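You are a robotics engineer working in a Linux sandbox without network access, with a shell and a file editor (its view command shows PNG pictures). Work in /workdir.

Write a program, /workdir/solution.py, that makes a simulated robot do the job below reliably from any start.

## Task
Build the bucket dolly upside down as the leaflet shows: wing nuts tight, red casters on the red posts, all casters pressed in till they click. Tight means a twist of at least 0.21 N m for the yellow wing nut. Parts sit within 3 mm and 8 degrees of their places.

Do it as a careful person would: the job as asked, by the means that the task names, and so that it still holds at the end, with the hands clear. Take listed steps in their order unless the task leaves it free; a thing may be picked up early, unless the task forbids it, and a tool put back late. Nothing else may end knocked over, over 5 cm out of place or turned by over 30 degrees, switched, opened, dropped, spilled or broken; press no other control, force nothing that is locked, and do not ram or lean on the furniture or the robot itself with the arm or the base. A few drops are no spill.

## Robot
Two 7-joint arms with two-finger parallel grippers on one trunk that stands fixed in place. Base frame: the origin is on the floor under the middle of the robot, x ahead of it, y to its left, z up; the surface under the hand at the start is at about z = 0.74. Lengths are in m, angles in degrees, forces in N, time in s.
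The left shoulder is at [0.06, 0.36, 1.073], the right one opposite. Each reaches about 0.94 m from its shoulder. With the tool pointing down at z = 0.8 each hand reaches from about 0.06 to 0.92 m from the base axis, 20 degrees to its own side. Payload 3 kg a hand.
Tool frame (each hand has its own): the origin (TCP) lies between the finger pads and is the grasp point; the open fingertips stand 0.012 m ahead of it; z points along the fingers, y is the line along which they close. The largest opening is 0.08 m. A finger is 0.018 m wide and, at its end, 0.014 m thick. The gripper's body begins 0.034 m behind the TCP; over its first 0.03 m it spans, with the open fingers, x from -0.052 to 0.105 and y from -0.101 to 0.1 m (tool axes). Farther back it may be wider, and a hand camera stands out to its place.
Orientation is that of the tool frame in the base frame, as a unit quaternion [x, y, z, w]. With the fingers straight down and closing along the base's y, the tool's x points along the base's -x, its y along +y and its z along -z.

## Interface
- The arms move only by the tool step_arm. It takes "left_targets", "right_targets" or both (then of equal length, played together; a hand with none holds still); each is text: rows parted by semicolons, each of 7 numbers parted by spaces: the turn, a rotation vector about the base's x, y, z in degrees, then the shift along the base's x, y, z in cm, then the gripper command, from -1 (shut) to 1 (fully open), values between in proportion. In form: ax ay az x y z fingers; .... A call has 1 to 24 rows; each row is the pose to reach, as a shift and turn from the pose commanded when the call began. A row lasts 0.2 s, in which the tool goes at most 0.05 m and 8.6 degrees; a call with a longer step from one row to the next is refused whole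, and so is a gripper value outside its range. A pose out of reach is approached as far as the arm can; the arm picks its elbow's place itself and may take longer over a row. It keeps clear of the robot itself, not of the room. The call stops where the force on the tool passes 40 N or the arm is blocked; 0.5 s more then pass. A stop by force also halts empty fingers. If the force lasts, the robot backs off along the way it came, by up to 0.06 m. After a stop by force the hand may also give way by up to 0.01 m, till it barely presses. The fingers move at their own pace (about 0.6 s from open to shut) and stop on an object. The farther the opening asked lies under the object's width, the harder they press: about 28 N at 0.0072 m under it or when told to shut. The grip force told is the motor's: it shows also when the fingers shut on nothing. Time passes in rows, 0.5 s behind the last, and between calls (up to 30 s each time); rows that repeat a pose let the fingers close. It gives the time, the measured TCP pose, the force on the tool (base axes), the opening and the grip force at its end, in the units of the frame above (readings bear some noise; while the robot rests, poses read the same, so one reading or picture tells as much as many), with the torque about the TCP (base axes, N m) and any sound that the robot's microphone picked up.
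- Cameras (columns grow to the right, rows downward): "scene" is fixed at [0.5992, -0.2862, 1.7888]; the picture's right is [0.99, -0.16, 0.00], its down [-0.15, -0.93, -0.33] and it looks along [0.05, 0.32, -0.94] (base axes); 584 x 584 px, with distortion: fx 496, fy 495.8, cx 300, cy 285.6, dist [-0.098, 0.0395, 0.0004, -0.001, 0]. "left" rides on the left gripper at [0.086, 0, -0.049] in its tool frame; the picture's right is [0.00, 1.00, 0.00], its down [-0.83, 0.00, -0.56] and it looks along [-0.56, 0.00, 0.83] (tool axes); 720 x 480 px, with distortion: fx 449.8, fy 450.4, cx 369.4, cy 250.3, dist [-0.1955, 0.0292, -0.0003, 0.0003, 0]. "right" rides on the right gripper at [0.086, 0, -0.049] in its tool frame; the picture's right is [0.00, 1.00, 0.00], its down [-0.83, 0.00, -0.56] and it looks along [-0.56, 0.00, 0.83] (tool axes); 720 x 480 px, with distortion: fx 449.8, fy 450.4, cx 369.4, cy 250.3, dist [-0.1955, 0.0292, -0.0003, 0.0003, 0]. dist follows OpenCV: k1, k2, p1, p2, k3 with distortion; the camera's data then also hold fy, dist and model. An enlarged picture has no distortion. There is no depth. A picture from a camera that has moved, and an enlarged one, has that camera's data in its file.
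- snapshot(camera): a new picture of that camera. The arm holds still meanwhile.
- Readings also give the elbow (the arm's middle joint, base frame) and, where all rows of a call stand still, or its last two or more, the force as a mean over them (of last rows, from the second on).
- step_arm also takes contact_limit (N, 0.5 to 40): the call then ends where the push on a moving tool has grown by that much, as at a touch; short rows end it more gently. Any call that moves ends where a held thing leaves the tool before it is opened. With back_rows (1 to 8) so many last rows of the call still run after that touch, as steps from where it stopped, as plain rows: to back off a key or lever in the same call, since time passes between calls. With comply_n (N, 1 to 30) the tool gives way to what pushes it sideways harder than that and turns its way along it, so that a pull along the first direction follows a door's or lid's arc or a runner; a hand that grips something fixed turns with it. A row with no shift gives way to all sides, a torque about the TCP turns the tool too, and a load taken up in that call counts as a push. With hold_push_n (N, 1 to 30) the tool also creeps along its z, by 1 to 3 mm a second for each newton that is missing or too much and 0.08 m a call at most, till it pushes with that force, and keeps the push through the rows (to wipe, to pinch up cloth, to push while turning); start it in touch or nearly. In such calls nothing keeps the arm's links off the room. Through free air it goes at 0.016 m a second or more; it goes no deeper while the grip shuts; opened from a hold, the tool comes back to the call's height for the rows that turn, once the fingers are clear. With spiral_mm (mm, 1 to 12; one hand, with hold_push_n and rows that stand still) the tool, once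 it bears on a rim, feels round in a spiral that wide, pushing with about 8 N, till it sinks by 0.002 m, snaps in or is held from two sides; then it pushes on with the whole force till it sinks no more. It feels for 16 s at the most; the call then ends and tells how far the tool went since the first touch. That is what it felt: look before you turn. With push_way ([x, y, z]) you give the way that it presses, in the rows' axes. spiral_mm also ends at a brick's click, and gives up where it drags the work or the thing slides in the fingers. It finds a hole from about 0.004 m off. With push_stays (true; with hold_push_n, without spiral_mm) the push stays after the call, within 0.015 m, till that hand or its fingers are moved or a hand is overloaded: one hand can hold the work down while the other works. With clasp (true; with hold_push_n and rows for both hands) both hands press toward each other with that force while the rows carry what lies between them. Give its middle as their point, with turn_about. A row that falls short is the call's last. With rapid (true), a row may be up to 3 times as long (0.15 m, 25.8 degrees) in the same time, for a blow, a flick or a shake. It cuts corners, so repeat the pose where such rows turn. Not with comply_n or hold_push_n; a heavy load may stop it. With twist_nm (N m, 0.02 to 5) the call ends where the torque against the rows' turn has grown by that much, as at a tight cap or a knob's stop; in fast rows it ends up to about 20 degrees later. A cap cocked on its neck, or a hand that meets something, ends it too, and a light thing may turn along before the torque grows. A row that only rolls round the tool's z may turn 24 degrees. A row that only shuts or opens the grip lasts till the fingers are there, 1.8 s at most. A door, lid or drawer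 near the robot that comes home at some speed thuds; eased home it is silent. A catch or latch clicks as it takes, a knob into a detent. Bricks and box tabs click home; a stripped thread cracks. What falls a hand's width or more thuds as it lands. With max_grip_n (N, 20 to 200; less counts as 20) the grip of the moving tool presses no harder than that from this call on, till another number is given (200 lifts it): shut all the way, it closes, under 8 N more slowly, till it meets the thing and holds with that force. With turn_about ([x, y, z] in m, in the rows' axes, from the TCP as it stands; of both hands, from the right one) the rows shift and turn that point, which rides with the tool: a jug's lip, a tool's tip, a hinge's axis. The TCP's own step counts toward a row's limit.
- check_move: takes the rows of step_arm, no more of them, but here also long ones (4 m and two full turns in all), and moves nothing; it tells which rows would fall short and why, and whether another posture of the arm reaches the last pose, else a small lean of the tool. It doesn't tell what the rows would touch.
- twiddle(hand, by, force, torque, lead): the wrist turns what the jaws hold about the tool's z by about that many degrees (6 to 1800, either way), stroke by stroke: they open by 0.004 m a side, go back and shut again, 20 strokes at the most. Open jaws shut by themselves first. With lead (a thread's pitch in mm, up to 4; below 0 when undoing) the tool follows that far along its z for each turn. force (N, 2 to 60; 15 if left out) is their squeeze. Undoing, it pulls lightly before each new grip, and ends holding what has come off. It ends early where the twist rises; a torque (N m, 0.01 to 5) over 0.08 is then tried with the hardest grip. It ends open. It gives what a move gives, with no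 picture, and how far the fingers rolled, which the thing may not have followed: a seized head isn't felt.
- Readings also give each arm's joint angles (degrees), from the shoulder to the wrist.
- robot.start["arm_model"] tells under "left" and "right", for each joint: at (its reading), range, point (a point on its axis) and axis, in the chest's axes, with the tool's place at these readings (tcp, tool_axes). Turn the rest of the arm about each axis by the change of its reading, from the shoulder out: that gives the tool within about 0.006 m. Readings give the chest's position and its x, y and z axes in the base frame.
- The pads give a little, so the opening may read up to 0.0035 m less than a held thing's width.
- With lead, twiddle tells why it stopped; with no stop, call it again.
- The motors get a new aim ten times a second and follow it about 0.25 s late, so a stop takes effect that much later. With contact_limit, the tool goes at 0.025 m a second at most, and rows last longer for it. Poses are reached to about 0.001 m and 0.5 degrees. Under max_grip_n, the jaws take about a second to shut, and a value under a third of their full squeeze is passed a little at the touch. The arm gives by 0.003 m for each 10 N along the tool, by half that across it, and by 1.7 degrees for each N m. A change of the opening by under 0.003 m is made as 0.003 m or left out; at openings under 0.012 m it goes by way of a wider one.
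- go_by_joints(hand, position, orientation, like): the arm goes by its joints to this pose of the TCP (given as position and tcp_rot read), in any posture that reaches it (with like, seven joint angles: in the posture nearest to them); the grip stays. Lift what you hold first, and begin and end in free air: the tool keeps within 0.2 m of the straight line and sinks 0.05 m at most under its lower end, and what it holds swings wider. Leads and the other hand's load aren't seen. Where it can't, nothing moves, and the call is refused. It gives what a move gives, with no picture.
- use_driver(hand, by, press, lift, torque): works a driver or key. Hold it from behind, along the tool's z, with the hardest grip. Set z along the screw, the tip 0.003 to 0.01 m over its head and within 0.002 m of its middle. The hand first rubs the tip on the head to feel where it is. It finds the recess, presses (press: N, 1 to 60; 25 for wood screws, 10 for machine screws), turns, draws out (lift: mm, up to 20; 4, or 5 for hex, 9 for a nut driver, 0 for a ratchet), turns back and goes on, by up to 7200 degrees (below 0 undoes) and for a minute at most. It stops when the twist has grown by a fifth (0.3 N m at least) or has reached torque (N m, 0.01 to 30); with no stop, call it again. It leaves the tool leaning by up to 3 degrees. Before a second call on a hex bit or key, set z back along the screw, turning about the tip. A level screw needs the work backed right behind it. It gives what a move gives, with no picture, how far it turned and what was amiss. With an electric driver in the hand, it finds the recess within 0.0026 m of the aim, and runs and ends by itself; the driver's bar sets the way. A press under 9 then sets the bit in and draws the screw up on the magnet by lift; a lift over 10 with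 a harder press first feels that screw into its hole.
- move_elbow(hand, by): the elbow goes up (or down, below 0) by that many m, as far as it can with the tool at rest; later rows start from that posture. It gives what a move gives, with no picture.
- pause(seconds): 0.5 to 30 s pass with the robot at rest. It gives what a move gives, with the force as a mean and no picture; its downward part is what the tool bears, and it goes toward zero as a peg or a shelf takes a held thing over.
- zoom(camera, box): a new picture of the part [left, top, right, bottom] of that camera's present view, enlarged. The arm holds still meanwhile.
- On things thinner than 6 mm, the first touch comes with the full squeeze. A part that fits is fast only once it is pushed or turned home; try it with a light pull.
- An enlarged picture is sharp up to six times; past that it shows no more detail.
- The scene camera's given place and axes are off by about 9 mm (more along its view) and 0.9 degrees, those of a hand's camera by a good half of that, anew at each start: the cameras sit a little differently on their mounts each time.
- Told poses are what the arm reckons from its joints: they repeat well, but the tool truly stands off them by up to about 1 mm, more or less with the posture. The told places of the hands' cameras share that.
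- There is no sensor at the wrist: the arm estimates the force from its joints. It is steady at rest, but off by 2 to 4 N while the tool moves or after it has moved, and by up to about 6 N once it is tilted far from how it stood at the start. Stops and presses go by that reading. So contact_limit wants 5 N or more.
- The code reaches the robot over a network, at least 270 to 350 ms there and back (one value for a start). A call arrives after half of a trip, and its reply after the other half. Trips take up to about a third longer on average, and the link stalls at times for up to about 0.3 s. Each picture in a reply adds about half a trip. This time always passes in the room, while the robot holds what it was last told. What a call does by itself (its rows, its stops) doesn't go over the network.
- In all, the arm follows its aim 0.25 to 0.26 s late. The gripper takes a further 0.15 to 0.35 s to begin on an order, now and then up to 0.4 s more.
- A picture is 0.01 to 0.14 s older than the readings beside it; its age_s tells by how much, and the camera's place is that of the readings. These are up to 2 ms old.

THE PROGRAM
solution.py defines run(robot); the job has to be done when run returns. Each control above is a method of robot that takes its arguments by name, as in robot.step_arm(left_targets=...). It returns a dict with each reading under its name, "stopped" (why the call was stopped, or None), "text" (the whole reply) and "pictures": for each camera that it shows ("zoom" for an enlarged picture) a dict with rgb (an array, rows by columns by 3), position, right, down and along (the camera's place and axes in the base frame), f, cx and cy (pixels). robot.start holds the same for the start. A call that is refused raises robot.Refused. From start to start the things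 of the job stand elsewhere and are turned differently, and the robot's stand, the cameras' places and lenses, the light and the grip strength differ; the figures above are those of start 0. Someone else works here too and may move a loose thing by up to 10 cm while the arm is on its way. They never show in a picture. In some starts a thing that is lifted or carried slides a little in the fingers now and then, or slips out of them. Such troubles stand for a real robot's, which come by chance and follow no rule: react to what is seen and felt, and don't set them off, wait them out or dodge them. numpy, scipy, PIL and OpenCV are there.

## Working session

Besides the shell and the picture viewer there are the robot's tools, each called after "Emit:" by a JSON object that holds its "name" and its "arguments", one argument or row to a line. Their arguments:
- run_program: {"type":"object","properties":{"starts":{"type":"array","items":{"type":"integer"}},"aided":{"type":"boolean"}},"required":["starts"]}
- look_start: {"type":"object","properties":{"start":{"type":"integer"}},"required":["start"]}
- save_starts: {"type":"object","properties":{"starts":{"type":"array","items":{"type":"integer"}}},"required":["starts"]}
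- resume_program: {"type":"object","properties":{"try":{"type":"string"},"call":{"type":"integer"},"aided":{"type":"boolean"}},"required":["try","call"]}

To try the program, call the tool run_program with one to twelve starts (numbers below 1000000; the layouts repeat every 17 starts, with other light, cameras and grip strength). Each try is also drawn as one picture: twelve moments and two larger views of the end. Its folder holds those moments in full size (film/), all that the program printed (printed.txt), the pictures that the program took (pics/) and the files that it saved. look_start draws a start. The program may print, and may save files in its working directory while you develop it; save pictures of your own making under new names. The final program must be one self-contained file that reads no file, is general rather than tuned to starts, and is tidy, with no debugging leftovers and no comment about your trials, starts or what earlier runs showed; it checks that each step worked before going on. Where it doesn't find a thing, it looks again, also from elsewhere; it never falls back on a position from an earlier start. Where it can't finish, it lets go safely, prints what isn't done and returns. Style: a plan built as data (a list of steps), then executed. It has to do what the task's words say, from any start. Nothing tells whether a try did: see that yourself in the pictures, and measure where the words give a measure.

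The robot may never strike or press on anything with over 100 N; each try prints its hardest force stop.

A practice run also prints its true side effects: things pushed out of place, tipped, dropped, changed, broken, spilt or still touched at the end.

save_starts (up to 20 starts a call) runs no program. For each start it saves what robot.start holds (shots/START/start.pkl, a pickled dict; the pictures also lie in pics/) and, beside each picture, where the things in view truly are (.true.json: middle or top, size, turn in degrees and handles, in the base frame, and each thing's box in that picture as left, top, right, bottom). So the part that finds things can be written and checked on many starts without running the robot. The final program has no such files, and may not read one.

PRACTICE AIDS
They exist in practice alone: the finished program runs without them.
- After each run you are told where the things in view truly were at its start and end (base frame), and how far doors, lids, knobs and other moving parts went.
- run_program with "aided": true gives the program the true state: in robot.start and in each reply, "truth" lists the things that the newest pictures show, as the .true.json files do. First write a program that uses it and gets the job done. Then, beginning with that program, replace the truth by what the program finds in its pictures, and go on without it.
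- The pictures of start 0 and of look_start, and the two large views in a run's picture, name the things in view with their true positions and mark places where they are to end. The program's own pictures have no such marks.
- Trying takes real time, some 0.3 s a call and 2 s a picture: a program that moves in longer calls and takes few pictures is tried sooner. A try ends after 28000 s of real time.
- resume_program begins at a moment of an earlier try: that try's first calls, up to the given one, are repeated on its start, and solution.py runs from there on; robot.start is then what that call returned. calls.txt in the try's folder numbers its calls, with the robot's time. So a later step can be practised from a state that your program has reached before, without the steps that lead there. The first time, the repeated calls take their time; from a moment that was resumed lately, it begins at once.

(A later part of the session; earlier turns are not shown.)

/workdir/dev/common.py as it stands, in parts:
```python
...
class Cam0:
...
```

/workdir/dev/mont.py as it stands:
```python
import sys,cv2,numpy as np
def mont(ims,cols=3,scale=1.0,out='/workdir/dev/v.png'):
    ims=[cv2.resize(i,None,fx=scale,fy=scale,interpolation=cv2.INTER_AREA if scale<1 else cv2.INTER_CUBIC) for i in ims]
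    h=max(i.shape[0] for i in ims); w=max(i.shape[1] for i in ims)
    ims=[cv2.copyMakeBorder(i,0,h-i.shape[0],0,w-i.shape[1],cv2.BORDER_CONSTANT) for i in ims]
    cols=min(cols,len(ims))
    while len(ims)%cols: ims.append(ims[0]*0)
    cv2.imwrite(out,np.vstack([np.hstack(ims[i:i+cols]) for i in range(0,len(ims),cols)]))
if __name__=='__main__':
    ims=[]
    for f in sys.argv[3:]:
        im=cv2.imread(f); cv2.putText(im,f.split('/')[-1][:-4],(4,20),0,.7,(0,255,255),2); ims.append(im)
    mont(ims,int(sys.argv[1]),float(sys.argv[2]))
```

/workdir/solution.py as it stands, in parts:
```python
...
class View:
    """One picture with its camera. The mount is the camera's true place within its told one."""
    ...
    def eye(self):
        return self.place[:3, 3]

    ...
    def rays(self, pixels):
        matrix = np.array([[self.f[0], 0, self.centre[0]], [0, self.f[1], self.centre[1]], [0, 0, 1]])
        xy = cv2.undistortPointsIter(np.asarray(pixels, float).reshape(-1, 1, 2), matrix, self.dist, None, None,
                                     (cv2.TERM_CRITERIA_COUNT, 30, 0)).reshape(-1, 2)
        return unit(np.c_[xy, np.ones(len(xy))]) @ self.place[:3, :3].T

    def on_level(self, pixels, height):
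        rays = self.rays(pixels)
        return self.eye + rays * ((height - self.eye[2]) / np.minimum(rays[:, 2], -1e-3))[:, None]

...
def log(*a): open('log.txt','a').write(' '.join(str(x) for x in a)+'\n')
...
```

Emit:
{"name": "resume_program", "arguments": {
  "try": "runs/005_start1",
  "call": 40,
  "aided": true
}}

```text
start 1: the program ran to its end; ended at 218 s after 72 calls; force stops 2, the hardest at 240 N; side effects: pressed on the robot itself with the arm or base; picture: runs/006_start1/film.png
truly, at the start (base frame, m): dolly base middle [0.686, -0.046, 0.773], turned -91.0 degrees; three-armed brace middle [0.824, 0.211, 0.755], turned -92.0 degrees; white caster socket middle [0.757, 0.339, 0.756], turned 113.0 degrees; white caster socket middle [0.6, 0.268, 0.76], turned -158.0 degrees; white caster socket middle [0.613, 0.168, 0.76], turned -92.0 degrees; white caster socket middle [0.562, 0.336, 0.756], turned -92.0 degrees; white caster socket middle [0.622, 0.338, 0.756], turned 16.0 degrees; yellow wing nut middle [0.726, 0.287, 0.753], turned 0.0 degrees; yellow wing nut middle [0.735, 0.242, 0.753], turned -167.0 degrees; yellow wing nut middle [0.718, 0.164, 0.753], turned -2.0 degrees; grey caster middle [0.603, -0.295, 0.791], turned -93.0 degrees; red caster middle [0.708, -0.38, 0.756], turned -144.0 degrees; grey caster middle [0.731, -0.302, 0.791], turned -93.0 degrees; grey caster middle [0.795, -0.306, 0.791], turned -93.0 degrees; red caster middle [0.859, -0.31, 0.791], turned -93.0 degrees; grey socket tray middle [0.744, 0.214, 0.748], turned -92.0 degrees
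truly, at the end (base frame, m): dolly base middle [0.687, -0.045, 0.773], turned -93.0 degrees; three-armed brace middle [0.688, -0.045, 0.787], turned -93.0 degrees; white caster socket middle [0.757, 0.339, 0.756], turned 113.0 degrees; white caster socket middle [0.6, 0.268, 0.76], turned -158.0 degrees; white caster socket middle [0.613, 0.168, 0.76], turned -92.0 degrees; white caster socket middle [0.562, 0.336, 0.756], turned -92.0 degrees; white caster socket middle [0.622, 0.338, 0.756], turned 16.0 degrees; yellow wing nut middle [0.726, 0.287, 0.753], turned 0.0 degrees; yellow wing nut middle [0.735, 0.242, 0.753], turned -167.0 degrees; yellow wing nut middle [0.643, -0.093, 0.793], turned -118.0 degrees; grey caster middle [0.603, -0.295, 0.791], turned -93.0 degrees; red caster middle [0.708, -0.38, 0.756], turned -144.0 degrees; grey caster middle [0.731, -0.302, 0.791], turned -93.0 degrees; grey caster middle [0.795, -0.306, 0.791], turned -93.0 degrees; red caster middle [0.859, -0.31, 0.791], turned -93.0 degrees; teal caster tray middle [0.731, -0.299, 0.757], turned -93.0 degrees
```

```bash
cd /workdir; d=$(ls -d runs/* | tail -1); echo $d; cat > dev/short.sh <<'E'
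sed -e 's/stopped in row \([0-9]*\) ([a-z]* hand): /STOP\1 /; s/the force on the tool changed by as much as was asked/force/; s/; the commanded pose now lies on the row.s line, as far along as the tool got//g; s/\["stopped in row[^"]*"/[/; s/yellow wing nut/nut/; s/white caster socket/sock/; s/dolly base/base/; s/step_{}//; s/real=[0-9]* //; s/   truth //' 
E
sh dev/short.sh < $d/log.txt | cut -c1-330
```

```text
runs/006_start1
#1 l  t=110.3 p=[0.6424, -0.0935, 0.8051] F=[-1.2, 0.2, 0.4] Tz=0.05 w=0.0293 g=37.7  
#2 l step_{'twist_nm': 0.12} t=112.0 p=[0.6417, -0.0933, 0.8051] F=[-1.0, -1.0, 1.6] Tz=-0.09 w=0.0292 g=37.2  
[('nut', [0.642, -0.093, 0.795], -93.0, 0, [0.786, 0.805])]
#3 l  t=116.0 p=[0.6424, -0.0932, 0.8054] F=[-0.5, 1.1, -0.2] Tz=0.12 w=0.0292 g=34.6  
#4 l step_{'twist_nm': 0.15} t=118.4 p=[0.6416, -0.0932, 0.8052] F=[-2.4, -0.7, 4.3] Tz=-0.12 w=0.0292 g=34.6  
#5 l  t=122.2 p=[0.6422, -0.0933, 0.8051] F=[-0.9, 0.3, 0.6] Tz=0.06 w=0.0292 g=35.3  
#6 l step_{'twist_nm': 0.15} t=124.6 p=[0.6422, -0.0932, 0.8047] F=[-2.3, 0.2, 0.6] Tz=-0.07 w=0.0292 g=35.2  
#7 l  t=129.1 p=[0.6424, -0.0931, 0.8047] F=[-0.7, -0.3, 1.3] Tz=-0.01 w=0.0292 g=35.3  
#8 l step_{'twist_nm': 0.15} t=132.3 p=[0.6418, -0.0936, 0.8041] F=[-1.5, 0.2, 0.3] Tz=-0.03 w=0.0292 g=35.6  
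#9 l  t=136.3 p=[0.6423, -0.0933, 0.8041] F=[0.1, -0.5, 0.9] Tz=-0.05 w=0.0292 g=34.9  
#10 l step_{'twist_nm': 0.15} t=139.4 p=[0.642, -0.0935, 0.8037] F=[-1.2, -0.7, 0.6] Tz=-0.06 w=0.0292 g=35.4 STOP8 the torque grew by the amount asked; the commanded pose is now the measured one ['stopped in row 8 (left hand): the torque grew by the amount asked; the commanded pose is now the measured one']
[('nut', [0.643, -0.093, 0.793], -68.0, 0, [0.784, 0.803])]
[('base', [0.687, -0.045, 0.773], -93.0, 0, [0.74, 0.806])]
[18.4, 57.6, 27.3, 75.5, -28.5, 53.7, -106.5]
#12 l pause{'seconds': 0.5} t=141.2 p=[0.6419, -0.0935, 0.8037] F=[-1.8, -0.3, 1.4] Tz=-0.09 w=0.0292 g=35.2  
#13 l  t=142.4 p=[0.6419, -0.0934, 0.8037] F=[-1.9, -0.4, 1.5] Tz=0.11 w=0.0292 g=35.3  
[('nut', [0.643, -0.093, 0.793], -73.0, 0, [0.784, 0.803])]
[('base', [0.687, -0.045, 0.773], -93.0, 0, [0.74, 0.806])]
#14 l  t=143.6 p=[0.6419, -0.0933, 0.8037] F=[-0.6, 0.8, 1.6] Tz=-0.08 w=0.0292 g=34.8  
[('nut', [0.643, -0.093, 0.793], -78.0, 0, [0.784, 0.803])]
[('base', [0.687, -0.045, 0.773], -93.0, 0, [0.74, 0.806])]
#15 l  t=144.8 p=[0.6419, -0.0933, 0.8037] F=[-0.5, 0.1, 1.2] Tz=-0.05 w=0.0292 g=34.9  
[('nut', [0.643, -0.093, 0.793], -83.0, 0, [0.784, 0.803])]
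[('base', [0.687, -0.045, 0.773], -93.0, 0, [0.74, 0.806])]
#16 l  t=146.1 p=[0.6419, -0.0932, 0.8037] F=[-0.8, 0.0, 0.8] Tz=-0.16 w=0.0292 g=35.1  
[('nut', [0.643, -0.093, 0.793], -88.0, 0, [0.784, 0.803])]
[('base', [0.687, -0.045, 0.773], -93.0, 0, [0.74, 0.806])]
#17 l  t=147.2 p=[0.6419, -0.0932, 0.8037] F=[-0.4, -0.1, 1.7] Tz=-0.09 w=0.0292 g=34.7  
[('nut', [0.643, -0.093, 0.793], -93.0, 0, [0.784, 0.803])]
[('base', [0.687, -0.045, 0.773], -93.0, 0, [0.74, 0.806])]
#18 l  t=148.5 p=[0.6419, -0.0931, 0.8036] F=[0.5, 0.0, 1.9] Tz=0.1 w=0.0292 g=35.0  
[('nut', [0.643, -0.093, 0.793], -98.0, 0, [0.784, 0.803])]
[('base', [0.687, -0.045, 0.773], -93.0, 0, [0.74, 0.806])]
#19 l  t=149.7 p=[0.6419, -0.0931, 0.8038] F=[0.2, 0.5, 1.6] Tz=0.09 w=0.0292 g=35.2  
[('nut', [0.643, -0.093, 0.793], -103.0, 0, [0.784, 0.803])]
[('base', [0.687, -0.045, 0.773], -93.0, 0, [0.74, 0.806])]
#20 l  t=150.9 p=[0.6419, -0.0931, 0.8038] F=[0.5, -0.8, 0.5] Tz=-0.08 w=0.0292 g=34.9  
[('nut', [0.643, -0.093, 0.793], -108.0, 0, [0.784, 0.803])]
[('base', [0.687, -0.045, 0.773], -93.0, 0, [0.74, 0.806])]
#21 l  t=152.1 p=[0.642, -0.093, 0.8038] F=[0.1, 0.0, 0.9] Tz=0.12 w=0.0292 g=35.5  
[('nut', [0.643, -0.093, 0.793], -113.0, 0, [0.784, 0.803])]
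[('base', [0.687, -0.045, 0.773], -93.0, 0, [0.74, 0.806])]
#22 l  t=153.3 p=[0.642, -0.0929, 0.8038] F=[-0.3, -0.3, 0.6] Tz=0.0 w=0.0292 g=34.8  
[('nut', [0.643, -0.093, 0.793], -118.0, 0, [0.784, 0.803])]
[('base', [0.687, -0.045, 0.773], -93.0, 0, [0.74, 0.806])]
#23 l  t=154.7 p=[0.642, -0.0929, 0.8038] F=[0.0, -0.5, 0.5] Tz=0.01 w=0.0371 g=0.1  
#24 l  t=156.1 p=[0.6421, -0.0931, 0.9041] F=[-0.1, 0.1, 0.4] Tz=0.05 w=0.0371 g=0.0  
[('sock', [0.613, 0.168, 0.76], -92.0, 0, [0.744, 0.776])]
#25 l  t=159.1 p=[0.6292, 0.0263, 0.9041] F=[-0.7, -0.2, 2.2] Tz=0.27 w=0.0371 g=0.0  ['left hand out of reach, approached as far as the arm can: row 9 (row 9: joint 7 at its end (1 is at the shoulder); short by 0.005 m and 3.0 degrees)']
#26 l  t=160.6 p=[0.6289, 0.0259, 0.904] F=[-0.7, -0.2, 2.3] Tz=0.12 w=0.0401 g=0.2  ['left hand out of reach, approached as far as the arm can: row 1 (row 1: joint 7 at its end (1 is at the shoulder); short by 0.016 m and 8.0 degrees)']
socket [613.48 166.85 743.98] yaw -0.00 zaxis [0. 0. 1.] 0.9663157601761265
#28 l  t=162.1 p=[0.6289, 0.0258, 0.904] F=[-0.6, -0.2, 2.3] Tz=0.13 w=0.0401 g=0.0  ['left hand out of reach, approached as far as the arm can: row 1 (row 1: joint 7 at its end (1 is at the shoulder); short by 0.019 m and 8.0 degrees)']
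#29 l  t=163.5 p=[0.6289, 0.0258, 0.904] F=[-0.6, -0.2, 2.3] Tz=0.13 w=0.0 g=29.5  
#30 l  t=164.8 p=[0.6292, 0.0262, 0.959] F=[0.0, -0.7, 1.3] Tz=-0.11 w=0.0 g=29.0  ['left hand out of reach, approached as far as the arm can: row 2 (row 2: joint 7 at its end (1 is at the shoulder); short by 0.012 m and 0.0 degrees)']
[ 0.5614 -0.1215  0.7395]
#31 l  t=166.6 p=[0.5617, -0.1203, 0.8789] F=[-0.5, 0.4, 1.1] Tz=-0.1 w=0.0 g=29.6  
#32 l  t=167.6 p=[0.5613, -0.122, 0.8497] F=[-1.4, 0.7, 1.6] Tz=-0.04 w=0.0 g=29.1  
held [544.41  18.88 689.54] yaw 0.41 zaxis [-0.003 -0.002  1.   ] 0.08570605214603136 G [-137.55   32.61  160.63] yaw -97.06 zaxis [-0.     0.005 -1.   ] base [673.02 -45.89 739.51] yaw -91.92 zaxis [ 0. -0.  1.] err [  16.7998 -140.4159  117.9732]
#34 l  t=170.2 p=[0.5743, -0.2367, 0.9459] F=[-0.5, -1.3, 0.7] Tz=-0.09 w=0.0 g=29.3  ['left hand out of reach, approached as far as the arm can: row 5 (row 5: joint 7 at its end (1 is at the shoulder); short by 0.034 m and 0.0 degrees)']
#35 l step_{'contact_limit': 6} t=173.0 p=[0.5743, -0.2364, 0.9163] F=[-0.3, -0.7, 2.4] Tz=0.13 w=0.0 g=29.6  
[('sock', [0.613, 0.168, 0.76], -92.0, 0, [0.744, 0.776])]
#36 l  t=174.0 p=[0.5743, -0.2365, 0.9143] F=[0.1, -1.1, 2.2] Tz=-0.02 w=0.0 g=29.8  
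[('sock', [0.613, 0.168, 0.76], -92.0, 0, [0.744, 0.776])]
[('base', [0.687, -0.045, 0.773], -93.0, 0, [0.74, 0.806])]
#37 l  t=175.1 p=[0.5743, -0.2365, 0.9123] F=[0.2, -0.8, 2.1] Tz=0.04 w=0.0 g=29.7  
[('sock', [0.613, 0.168, 0.76], -92.0, 0, [0.744, 0.776])]
[('base', [0.687, -0.045, 0.773], -93.0, 0, [0.74, 0.806])]
#38 l  t=176.1 p=[0.5743, -0.2366, 0.9105] F=[-0.3, -0.7, 2.2] Tz=0.03 w=0.0 g=29.7  
[('sock', [0.613, 0.168, 0.76], -92.0, 0, [0.744, 0.776])]
[('base', [0.687, -0.045, 0.773], -93.0, 0, [0.74, 0.806])]
#39 l  t=177.1 p=[0.5745, -0.2364, 0.9084] F=[-0.3, -0.4, 2.3] Tz=0.1 w=0.0 g=29.0  
[('sock', [0.613, 0.168, 0.76], -92.0, 0, [0.744, 0.776])]
[('base', [0.687, -0.045, 0.773], -93.0, 0, [0.74, 0.806])]
#41 l  t=178.9 p=[0.5745, -0.2363, 0.9084] F=[-0.3, -0.3, 2.2] Tz=0.1 w=0.04 g=0.0  
#42 l  t=180.2 p=[0.5741, -0.2355, 0.9636] F=[-0.2, 0.5, 1.1] Tz=-0.02 w=0.04 g=0.0  ['left hand out of reach, approached as far as the arm can: row 2 (row 2: joint 7 at its end (1 is at the shoulder); short by 0.011 m and 0.0 degrees)']
[('sock', [0.613, 0.168, 0.76], -92.0, 0, [0.744, 0.776])]
#43 l  t=181.6 p=[0.5605, -0.1599, 0.9729] F=[-1.1, 0.6, 2.1] Tz=-0.04 w=0.04 g=0.0  ['left hand out of reach, approached as far as the arm can: row 2 (row 2: joint 7 at its end (1 is at the shoulder); short by 0.011 m and 1.0 degrees)']
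#44 r  t=183.6 p=[0.5151, -0.2881, 1.021] F=[-0.4, -2.6, -0.9] Tz=0.12 w=0.0799 g=0.1  ['right hand out of reach, approached as far as the arm can: row 6 (row 6: the arm would meet the other arm; short by 0.038 m and 0.0 degrees)']
#46 r  t=185.1 p=[0.5149, -0.2882, 1.021] F=[-0.4, -3.0, -1.1] Tz=0.11 w=0.0799 g=0.1  ['right hand out of reach, approached as far as the arm can: row 1 (row 1: the arm would meet the other arm; short by 0.024 m and 8.0 degrees)']
#48 r  t=186.8 p=[0.5191, -0.2783, 1.0158] F=[-0.2, -1.5, 0.4] Tz=0.1 w=0.0799 g=0.2 STOP3 the force on the tool passed its limit at 40 N (the readings are from after the stop); the commanded pose is now the measured one ['stops so far: 1, the hardest at 40 N', 'stopped in row 3 (right hand): the force on the tool passed its lim
#50 r  t=188.7 p=[0.5525, -0.258, 1.0149] F=[-3.8, -18.4, 9.0] Tz=0.72 w=0.0799 g=0.0  ['right hand out of reach, approached as far as the arm can: row 3 (row 3: the arm would meet the other arm; short by 0.007 m and 3.0 degrees)', 'stops so far: 1, the hardest at 40 N']
base [680.44 -46.8  727.23] yaw -92.24 zaxis [-0. -0.  1.] 0.4131398598871813 [0.01507, -0.0173, -0.00397, -0.00716, 0.00694, 0.00794]
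[('grey caster', [0.603, -0.295, 0.791], -93.0, 0, [0.747, 0.835])]
#52 r  t=194.2 p=[0.586, -0.3295, 1.0113] F=[-2.1, -0.4, -2.7] Tz=0.11 w=0.0547 g=0.2 STOP6 the force on the tool passed its limit at 240 N (the readings are from after the stop) (hand on the other arm); the commanded pose is now the measured one ['the left forearm leant on something, up to 403 N', 'hardest press of base, trunk 
#53 r  t=200.0 p=[0.6093, -0.2874, 0.8937] F=[11.8, -10.6, 18.5] Tz=0.02 w=0.0497 g=0.1  ['the left forearm leant on something, up to 31 N', 'hardest press of base, trunk or arm so far: 327 N', 'stops so far: 2, the hardest at 240 N']
caster [ 603.78 -284.09  773.97] yaw -93.06 zaxis [ 0.003 -0.001  1.   ] 0.280236303501982
#55 r  t=201.6 p=[0.6093, -0.2867, 0.8863] F=[13.5, -10.5, 23.4] Tz=0.0 w=0.0497 g=0.0  ['right hand out of reach, approached as far as the arm can: row 1 (row 1: the arm would meet the other arm; short by 0.033 m and 1.0 degrees)', 'hardest press of base, trunk or arm so far: 327 N', 'stops so far: 2, the hardest at 240 N']
#56 r  t=203.2 p=[0.6092, -0.2874, 0.8864] F=[13.2, -10.6, 21.7] Tz=-0.03 w=0.0 g=20.5  ['hardest press of base, trunk or arm so far: 327 N', 'stops so far: 2, the hardest at 240 N']
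#57 r  t=204.2 p=[0.609, -0.2892, 0.8953] F=[13.7, -15.0, 13.5] Tz=-0.08 w=0.0 g=20.6  ['right hand out of reach, approached as far as the arm can: row 1 (row 1: the arm would meet the other arm; short by 0.026 m and 0.0 degrees)', 'hardest press of base, trunk or arm so far: 327 N', 'stops so far: 2, the hardest at 240 N']
#58 r  t=205.2 p=[0.6088, -0.2894, 0.8957] F=[15.2, -14.3, 13.3] Tz=-0.07 w=0.0 g=20.1  ['right hand out of reach, approached as far as the arm can: row 1 (row 1: the arm would meet the other arm; short by 0.037 m and 1.0 degrees)', 'hardest press of base, trunk or arm so far: 327 N', 'stops so far: 2, the hardest at 240 N']
#59 r  t=206.2 p=[0.6088, -0.2894, 0.8957] F=[15.3, -14.3, 13.3] Tz=-0.05 w=0.0 g=20.5  ['right hand out of reach, approached as far as the arm can: row 1 (row 1: the arm would meet the other arm; short by 0.044 m and 1.0 degrees)', 'hardest press of base, trunk or arm so far: 327 N', 'stops so far: 2, the hardest at 240 N']
held [ 602.24 -285.67  783.12] yaw -92.63 zaxis [ 0.019 -0.015  1.   ] 0.23776111522275287 G [  2.58   2.77 112.77] yaw -0.51 zaxis [-0.039  0.015 -0.999] base [679.88 -46.37 727.23] yaw -92.17 zaxis [-0. -0.  1.] err [-33.9812 163.7277  46.0973]
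#61 r  t=207.8 p=[0.6088, -0.2893, 0.8957] F=[15.3, -14.4, 13.3] Tz=-0.05 w=0.0 g=20.3  ['right hand out of reach, approached as far as the arm can: row 1 (row 1: the arm would meet the other arm; short by 0.043 m and 0.0 degrees)', 'hardest press of base, trunk or arm so far: 327 N', 'stops so far: 2, the hardest at 240 N']
#62 r step_{'contact_limit': 6} t=209.7 p=[0.6092, -0.2875, 0.891] F=[4.7, -1.2, 1.2] Tz=0.0 w=0.0 g=20.6 STOP4 force (hand on the other arm) ['hardest press of base, trunk or arm so far: 327 N', 'stops so far: 2, the hardest at 240 N', "stopped in row 4 (right hand): the force on the tool changed by as much as was asked (hand o
[('grey caster', [0.603, -0.295, 0.791], -93.0, 0, [0.747, 0.835])]
#63 r  t=210.7 p=[0.609, -0.2881, 0.8895] F=[1.3, -1.0, 1.7] Tz=0.01 w=0.0 g=20.1  ['hardest press of base, trunk or arm so far: 327 N', 'stops so far: 2, the hardest at 240 N']
[('grey caster', [0.603, -0.295, 0.791], -93.0, 0, [0.747, 0.835])]
[('base', [0.687, -0.045, 0.773], -93.0, 0, [0.74, 0.806])]
#64 r  t=211.7 p=[0.6093, -0.2883, 0.8872] F=[2.1, -1.3, 3.5] Tz=0.06 w=0.0 g=20.6  ['hardest press of base, trunk or arm so far: 327 N', 'stops so far: 2, the hardest at 240 N']
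[('grey caster', [0.603, -0.295, 0.791], -93.0, 0, [0.747, 0.835])]
[('base', [0.687, -0.045, 0.773], -93.0, 0, [0.74, 0.806])]
#65 r  t=212.7 p=[0.6091, -0.2883, 0.8861] F=[1.7, -1.4, 4.5] Tz=-0.02 w=0.0 g=20.0  ['hardest press of base, trunk or arm so far: 327 N', 'stops so far: 2, the hardest at 240 N']
[('grey caster', [0.603, -0.295, 0.791], -93.0, 0, [0.747, 0.835])]
[('base', [0.687, -0.045, 0.773], -93.0, 0, [0.74, 0.806])]
#66 r  t=213.7 p=[0.6096, -0.2888, 0.884] F=[2.5, -2.0, 5.2] Tz=-0.01 w=0.0 g=20.3  ['hardest press of base, trunk or arm so far: 327 N', 'stops so far: 2, the hardest at 240 N']
[('grey caster', [0.603, -0.295, 0.791], -93.0, 0, [0.747, 0.835])]
[('base', [0.687, -0.045, 0.773], -93.0, 0, [0.74, 0.806])]
#67 r  t=214.7 p=[0.6093, -0.2886, 0.8826] F=[2.7, -2.1, 6.1] Tz=0.08 w=0.0 g=20.9  ['hardest press of base, trunk or arm so far: 327 N', 'stops so far: 2, the hardest at 240 N']
[('grey caster', [0.603, -0.295, 0.791], -93.0, 0, [0.747, 0.835])]
[('base', [0.687, -0.045, 0.773], -93.0, 0, [0.74, 0.806])]
#68 r  t=215.7 p=[0.6095, -0.2887, 0.8807] F=[3.9, -2.3, 6.9] Tz=0.06 w=0.0 g=20.9  ['hardest press of base, trunk or arm so far: 327 N', 'stops so far: 2, the hardest at 240 N']
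[('grey caster', [0.603, -0.295, 0.791], -93.0, 0, [0.747, 0.835])]
[('base', [0.687, -0.045, 0.773], -93.0, 0, [0.74, 0.806])]
#69 r  t=216.7 p=[0.6093, -0.2886, 0.8792] F=[3.2, -2.6, 7.8] Tz=-0.01 w=0.0 g=20.7  ['hardest press of base, trunk or arm so far: 327 N', 'stops so far: 2, the hardest at 240 N']
[('grey caster', [0.603, -0.295, 0.791], -93.0, 0, [0.747, 0.835])]
[('base', [0.687, -0.045, 0.773], -93.0, 0, [0.74, 0.806])]
#70 r  t=217.7 p=[0.6097, -0.2891, 0.8769] F=[3.3, -2.6, 8.1] Tz=0.03 w=0.0 g=20.1  ['hardest press of base, trunk or arm so far: 327 N', 'stops so far: 2, the hardest at 240 N']
[('grey caster', [0.603, -0.295, 0.791], -93.0, 0, [0.747, 0.835])]
[('base', [0.687, -0.045, 0.773], -93.0, 0, [0.74, 0.806])]
```

```bash
cd /workdir
cd dev; cat > t3.py <<'E'
from common import *
def sv(i): return View(pickle.load(open(f'/workdir/shots/{i}/start.pkl','rb'))['pictures']['scene'],Cam0())
off={5:(0,.17),12:(0,.12),14:(.05,.17),7:(.05,.22),0:(0,.27),13:(0,.22),4:(0,.12),9:(0,.17)}
def tri(obs):
    A=np.zeros((3,3));b=np.zeros(3)
    for i,px in obs.items():
        v=sv(i); d=v.rays([px])[0]; o=v.eye-[*off[i],0]; M=np.eye(3)-np.outer(d,d); A+=M;b+=M@o
    return np.linalg.solve(A,b).round(3)
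print('pole top (x, y-yt)',tri({5:(194,78),12:(131,140),14:(160,88),7:(21,487)}))
print('leaf top-left',tri({0:(492,105),14:(430,52),7:(151,126),12:(391,80),13:(229,5)}))
print('leaf top-right',tri({7:(348,30),12:(564,209),4:(571,220),5:(562,261)}))
for i,pts in {0:[(225,137),(531,97),(400,195),(487,355)],14:[(141,186),(430,12),(363,180),(503,299)],7:[(137,537),(4,183),(217,256),(378,166)]}.items():
    print(i,(sv(i).on_level(np.array(pts,float),.74)-[*off[i],0]).round(3)[:,:2].tolist())
# colour statistics
for i in range(0,17,2):
    s=pickle.load(open(f'/workdir/shots/{i}/start.pkl','rb')); o=[]
    for c in('scene','left','right'):
        v=View(s['pictures'][c],Cam0()); l=np.log(v.smooth+10); w,k=l[...,0]-l[...,1],l[...,2]-l[...,1]
        m=(w>.08)&(w<.45)&(k<-.2)&(k>-.7); o.append((np.median(w[m]).round(2).item(),np.median(k[m]).round(2).item(),int(np.median(v.smooth[...,1][m]))))
    print(i,[(round(a,2),round(b,2),c) for a,b,c in o])
E
python3 t3.py
```

```text
pole top (x, y-yt) [0.673 0.37  0.823]
leaf top-left [ 0.97  -0.097  1.176]
leaf top-right [ 1.055 -0.434  1.086]
0 [[0.535, 0.224], [1.356, 0.231], [0.933, -0.009], [1.033, -0.42]]
14 [[0.535, 0.223], [1.343, 0.209], [0.933, -0.05], [1.005, -0.433]]
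7 [[0.515, 0.259], [1.312, 0.241], [0.926, -0.098], [0.95, -0.497]]
0 [(0.2, -0.33, 140), (0.2, -0.33, 139), (0.16, -0.33, 145)]
2 [(0.16, -0.3, 133), (0.15, -0.3, 175), (0.14, -0.31, 171)]
4 [(0.16, -0.26, 145), (0.14, -0.27, 165), (0.19, -0.3, 167)]
6 [(0.16, -0.3, 138), (0.22, -0.33, 178), (0.15, -0.31, 167)]
8 [(0.18, -0.31, 143), (0.17, -0.3, 181), (0.16, -0.27, 177)]
10 [(0.16, -0.28, 121), (0.16, -0.28, 184), (0.15, -0.29, 148)]
12 [(0.14, -0.24, 131), (0.16, -0.24, 174), (0.11, -0.23, 144)]
14 [(0.16, -0.35, 168), (0.24, -0.35, 139), (0.2, -0.34, 171)]
16 [(0.22, -0.33, 155), (0.12, -0.28, 168), (0.2, -0.33, 201)]
```

```bash
cd /workdir; ls; wc -l src/* dev/*.py
```

```text
dev
pics
runs
shots
solution.py
src
start0
   94 src/a_geom.py
  102 src/b_shape.py
   57 src/c_parts.py
   87 src/d_view.py
  106 src/e_fit.py
   20 dev/common.py
   55 dev/dims.py
   27 dev/dims2.py
   38 dev/dims3.py
    8 dev/e1.py
   27 dev/e2.py
   34 dev/e3.py
   45 dev/e4.py
   55 dev/mini.py
   59 dev/mini2.py
   13 dev/mont.py
   12 dev/t1.py
   14 dev/t2.py
   20 dev/t3.py
   19 dev/tab.py
  892 total
```

```bash
cd /workdir; cat src/a_geom.py src/b_shape.py src/c_parts.py
```

```text
"""Builds the bucket dolly: brace, wing nuts, caster sockets and casters on the upturned base."""
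import itertools
from collections import namedtuple

import cv2
import numpy as np
from scipy import ndimage
from scipy.spatial.transform import Rotation

MM = 1e-3
X, Y, Z = np.eye(3)


# ---------------------------------------------------------------- poses (4 x 4 matrices)

def pose(rotation=None, position=(0, 0, 0)):
    out = np.eye(4)
    if rotation is not None:
        out[:3, :3] = rotation
    out[:3, 3] = position
    return out


def turn(axis, degrees):
    return Rotation.from_rotvec(np.asarray(axis, float) * degrees, degrees=True).as_matrix()


def spin(axis, degrees):
    return pose(turn(axis, degrees))


def shift(x=0.0, y=0.0, z=0.0):
    return pose(None, (x, y, z))


def inverse(p):
    return pose(p[:3, :3].T, -p[:3, :3].T @ p[:3, 3])


def apply(p, points):
    return np.asarray(points) @ p[:3, :3].T + p[:3, 3]


def small_motion(six):
    """The pose for a rotation vector (radians) followed by a shift."""
    return pose(Rotation.from_rotvec(six[:3]).as_matrix(), six[3:])


def six_of(p):
    return np.r_[Rotation.from_matrix(p[:3, :3]).as_rotvec(), p[:3, 3]]


def unit(v):
    v = np.asarray(v, float)
    return v / np.maximum(np.linalg.norm(v, axis=-1, keepdims=True), 1e-12)


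def length(v):
    return float(np.linalg.norm(v))


def angle_between(a, b):
    return float(np.degrees(np.arccos(np.clip(unit(a) @ unit(b), -1, 1))))


def turn_between(a, b):
    """Degrees from one pose's orientation to another's."""
    return float(np.degrees(np.arccos(np.clip((np.sum(a[:3, :3] * b[:3, :3]) - 1) / 2, -1, 1))))


def aligning(a, b):
    """The smallest rotation that takes direction a to direction b."""
    axis = np.cross(a, b)
    if length(axis) < 1e-9:
        axis = np.cross(a, X if abs(a[0]) < 0.9 else Y)
    return turn(unit(axis), angle_between(a, b))


def heading(v):
    return float(np.degrees(np.arctan2(v[1], v[0])))


def toward(degrees):
    return turn(Z, degrees)[:, 0]


def wrapped(degrees, period=360.0):
    return (degrees + period / 2) % period - period / 2


def blend(a, b, share):
    rotation = Rotation.from_matrix(b[:3, :3] @ a[:3, :3].T).as_rotvec() * share
    return pose(Rotation.from_rotvec(rotation).as_matrix() @ a[:3, :3], a[:3, 3] + share * (b[:3, 3] - a[:3, 3]))


# ---------------------------------------------------------------- shapes made of convex solids

COLOURS = ("grey", "white", "red", "blue", "yellow", "teal")


class Solid:
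    """A convex solid, given as a stack of polygons in mm. A bore only lends its rims as edges."""

    def __init__(self, rings, colour, at=None, bore=False):
        rings = np.asarray(rings, float) * MM
        self.rings = rings if at is None else apply(at, rings)
        self.colour, self.bore = COLOURS.index(colour), bore
        v = self.rings
        onward = np.roll(v, -1, axis=1) - v
        self.sides = unit(np.cross(onward[:-1] + onward[1:], v[1:] - v[:-1]))
        self.axis = unit(np.cross(onward[0, 0], onward[0, 1]))
        self.normals = np.vstack([self.sides.reshape(-1, 3), -self.axis, self.axis])
        self.offsets = np.sum(self.normals * np.vstack([v[:-1].reshape(-1, 3), v[0, 0], v[-1, 0]]), axis=1)

    def edges(self):
        """Both ends of each edge and the normals of the two faces that meet there."""
        v, cap = self.rings, np.tile(self.axis, (1, self.rings.shape[1], 1))
        if self.bore:
            return [a.reshape(-1, 3) for a in (v[-1], np.roll(v[-1], -1, axis=0), cap, cap)]
        faces = np.vstack([-cap, self.sides, cap])
        around = v, np.roll(v, -1, axis=1), faces[:-1], faces[1:]
        upward = v[:-1], v[1:], self.sides, np.roll(self.sides, 1, axis=1)
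        return [np.vstack([a.reshape(-1, 3), b.reshape(-1, 3)]) for a, b in zip(around, upward)]


def lathe(profile, colour, at=None, sides=28, bore=False):
    """A turned solid from (radius, height) pairs, bottom first."""
    a = np.arange(sides) * 2 * np.pi / sides
    swell = 2 / (1 + np.cos(np.pi / sides))
    return Solid([np.c_[swell * r * np.cos(a), swell * r * np.sin(a), np.full(sides, h)] for r, h in profile],
                 colour, at, bore)


def bore(radius, height, colour, at=None):
    return lathe([(radius, height - 1), (radius, height)], colour, at, bore=True)


def prism(polygon, low, high, colour, at=None):
    """A counterclockwise polygon drawn out along z."""
    return Solid([[(x, y, h) for x, y in polygon] for h in (low, high)], colour, at)


def block(xs, ys, zs, colour, at=None):
    return prism([(xs[0], ys[0]), (xs[1], ys[0]), (xs[1], ys[1]), (xs[0], ys[1])], *zs, colour, at)


class Shape:
    """A union of convex solids, with points strewn along its edges."""

    def __init__(self, solids, spacing):
        self.solids = [s for s in solids if not s.bore]
        self.normals = np.vstack([s.normals for s in self.solids])
        self.offsets = np.concatenate([s.offsets for s in self.solids])
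        self.firsts = np.cumsum([0] + [len(s.offsets) for s in self.solids[:-1]])
        self.corners = np.vstack([s.rings.reshape(-1, 3) for s in self.solids])
        self.middle = (self.corners.min(axis=0) + self.corners.max(axis=0)) / 2
        self.radius = np.linalg.norm(self.corners - self.middle, axis=1).max()
        per_solid = [s.edges() for s in solids]
        a, b, left, right = (np.vstack(column) for column in zip(*per_solid))
        owner = np.concatenate([np.full(len(e[0]), i) for i, e in enumerate(per_solid)])
        counts = np.maximum(1, np.round(np.linalg.norm(b - a, axis=1) / (spacing * MM))).astype(int)
        edge = np.repeat(np.arange(len(a)), counts)
        share = np.concatenate([(np.arange(n) + 0.5) / n for n in counts])
        points = a[edge] + share[:, None] * (b - a)[edge]
        rim = np.array([s.bore for s in solids])[owner[edge]]
        sharp = np.sum(left[edge] * right[edge], axis=1) < 0.85
        across, out = 0.3 * MM * unit(left - right)[edge], 0.3 * MM * unit(left + right)[edge]
        flush = sharp & ((self.depth(points + across) > 0) | (self.depth(points - across) > 0))
        keep = rim | ~((flush & (self.depth(points + out) < 0)) | (self.depth(points) > 0.1 * MM))
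        self.edge, self.share = edge[keep], share[keep]
        self.points, self.rim, self.sharp = points[keep], rim[keep], sharp[keep]
        self.along, self.left, self.right = unit(b - a)[self.edge], left[self.edge], right[self.edge]
        self.colour = np.array([s.colour for s in solids])[owner[self.edge]]

    def depth(self, points):
        """How far each point lies inside the shape (below zero: outside)."""
        return np.minimum.reduceat(self.offsets - points @ self.normals.T, self.firsts, axis=1).max(axis=1)

    def hides(self, points, eye, swell=-0.15 * MM):
        """Whether the shape lies between each point and the eye."""
        room = self.offsets + swell - points @ self.normals.T
        rate = (eye - points) @ self.normals.T
        t = room / np.where(np.abs(rate) < 1e-12, 1e-12, rate)
        enter = np.maximum.reduceat(np.where(rate <= -1e-12, t, 0.0), self.firsts, axis=1)
        leave = np.minimum.reduceat(np.where(rate > -1e-12, t, 1.0), self.firsts, axis=1)
        return (np.minimum(leave, 1.0) > np.maximum(enter, 0.0)).any(axis=1)

    def seen_edges(self, eye):
        """The edge points in sight, and for outline points the direction that leads off the shape."""
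        look = eye - self.points
        left, right = np.sum(self.left * look, axis=1) > 0, np.sum(self.right * look, axis=1) > 0
        index = np.flatnonzero((left != right) | (left & (self.sharp | self.rim)))
        lift = np.where(self.rim[index], 1.5 * MM, 0.0)[:, None] * self.left[index]
        index = index[~self.hides(self.points[index] + lift, eye)]
        return index, (left != right)[index, None] * unit(self.left[index] + self.right[index])


# ---------------------------------------------------------------- the kit (sizes in mm; z is each part's axis)

DECK = 36 * MM
POST_TOP = 66 * MM
STUD_TOP = 54.7 * MM
BRACE_ARM = 5 * MM
SOCKET_BODY = 25 * MM
SOCKET_HEIGHT = 32 * MM
STEM = 27 * MM
WHEEL = np.array([13, 0, 36.2]) * MM
POSTS = [shift(*135 * MM * toward(90 + 72 * k)) for k in range(5)]
POST_COLOURS = ("blue", "blue", "red", "red", "blue")
STUDS = [shift(*58 * MM * toward(90 + 120 * k)) for k in range(3)]


def base_shape():
    solids = [lathe([(116.4, 0), (116.4, 35.8)], "blue", sides=60)]
    for k, (at, colour) in enumerate(zip(POSTS, POST_COLOURS)):
        solids += [lathe([(16.8, 35.8), (16.8, 66)], colour, at, 24), bore(9.5, 64.9, colour, at),
                   lathe([(18.9, 28.6), (18.9, 35.8)], "blue", at, 20),
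                   block((108, 135), (-18.9, 18.9), (28.6, 35.8), "blue", spin(Z, 90 + 72 * k))]
    solids += [lathe([(2.4, 35.8), (2.4, 54), (1.8, 54.6)], "grey", at, 12) for at in STUDS]
    return Shape(solids, 3)


def brace_shape():
    solids = [lathe([(18, 0), (18, 21), (16, 23)], "grey")]
    for k, at in enumerate(STUDS):
        solids += [block((8, 58), (-7.7, 7.7), (0, 5), "grey", spin(Z, 90 + 120 * k)),
                   lathe([(11.6, 0), (11.6, 5)], "grey", at, 24), bore(3.6, 5, "grey", at)]
    return Shape(solids, 2)


def nut_shape():
    wing = [(6.5, 1.7), (10.9, 1.7), (15, 8.7), (15, 18.3), (9, 18.3), (6.5, 12.3)]
    solids = [lathe([(8, 0), (8, 12.2)], "yellow"), bore(3.35, 12.3, "yellow")]
    return Shape(solids + [prism(wing, -1.95, 1.95, "yellow", spin(Z, a) @ spin(X, 90)) for a in (0, 180)], 1)


def socket_shape():
    return Shape([lathe([(8.3, 0), (9, 0.8), (9, 25)], "white"), lathe([(13, 25), (13, 31.8)], "white"),
                  bore(5.5, 30.9, "white")], 1.3)


def caster_shape(colour):
    axle = shift(*WHEEL) @ spin(X, 90)
    plate = [(-12.8, 8.2), (15, 8.2), (21, 37.1), (17.1, 42.9), (8.9, 42.9), (5.2, 37.1)]
    return Shape([lathe([(3.6, -27), (5, -25.5), (5, 0)], "grey", sides=14), lathe([(16, 0), (16, 8.2)], "grey"),
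                  lathe([(21, -10), (25, -6), (25, 6), (21, 10)], colour, axle, 32),
                  lathe([(3.6, -15), (3.6, 15)], "grey", axle, 10),
                  prism(plate, 11.6, 14, "grey", spin(X, 90)), prism(plate, -14, -11.6, "grey", spin(X, 90))], 2)


SHAPES = {"base": base_shape(), "brace": brace_shape(), "nut": nut_shape(), "socket": socket_shape(),
          "red caster": caster_shape("red"), "grey caster": caster_shape("grey")}
```

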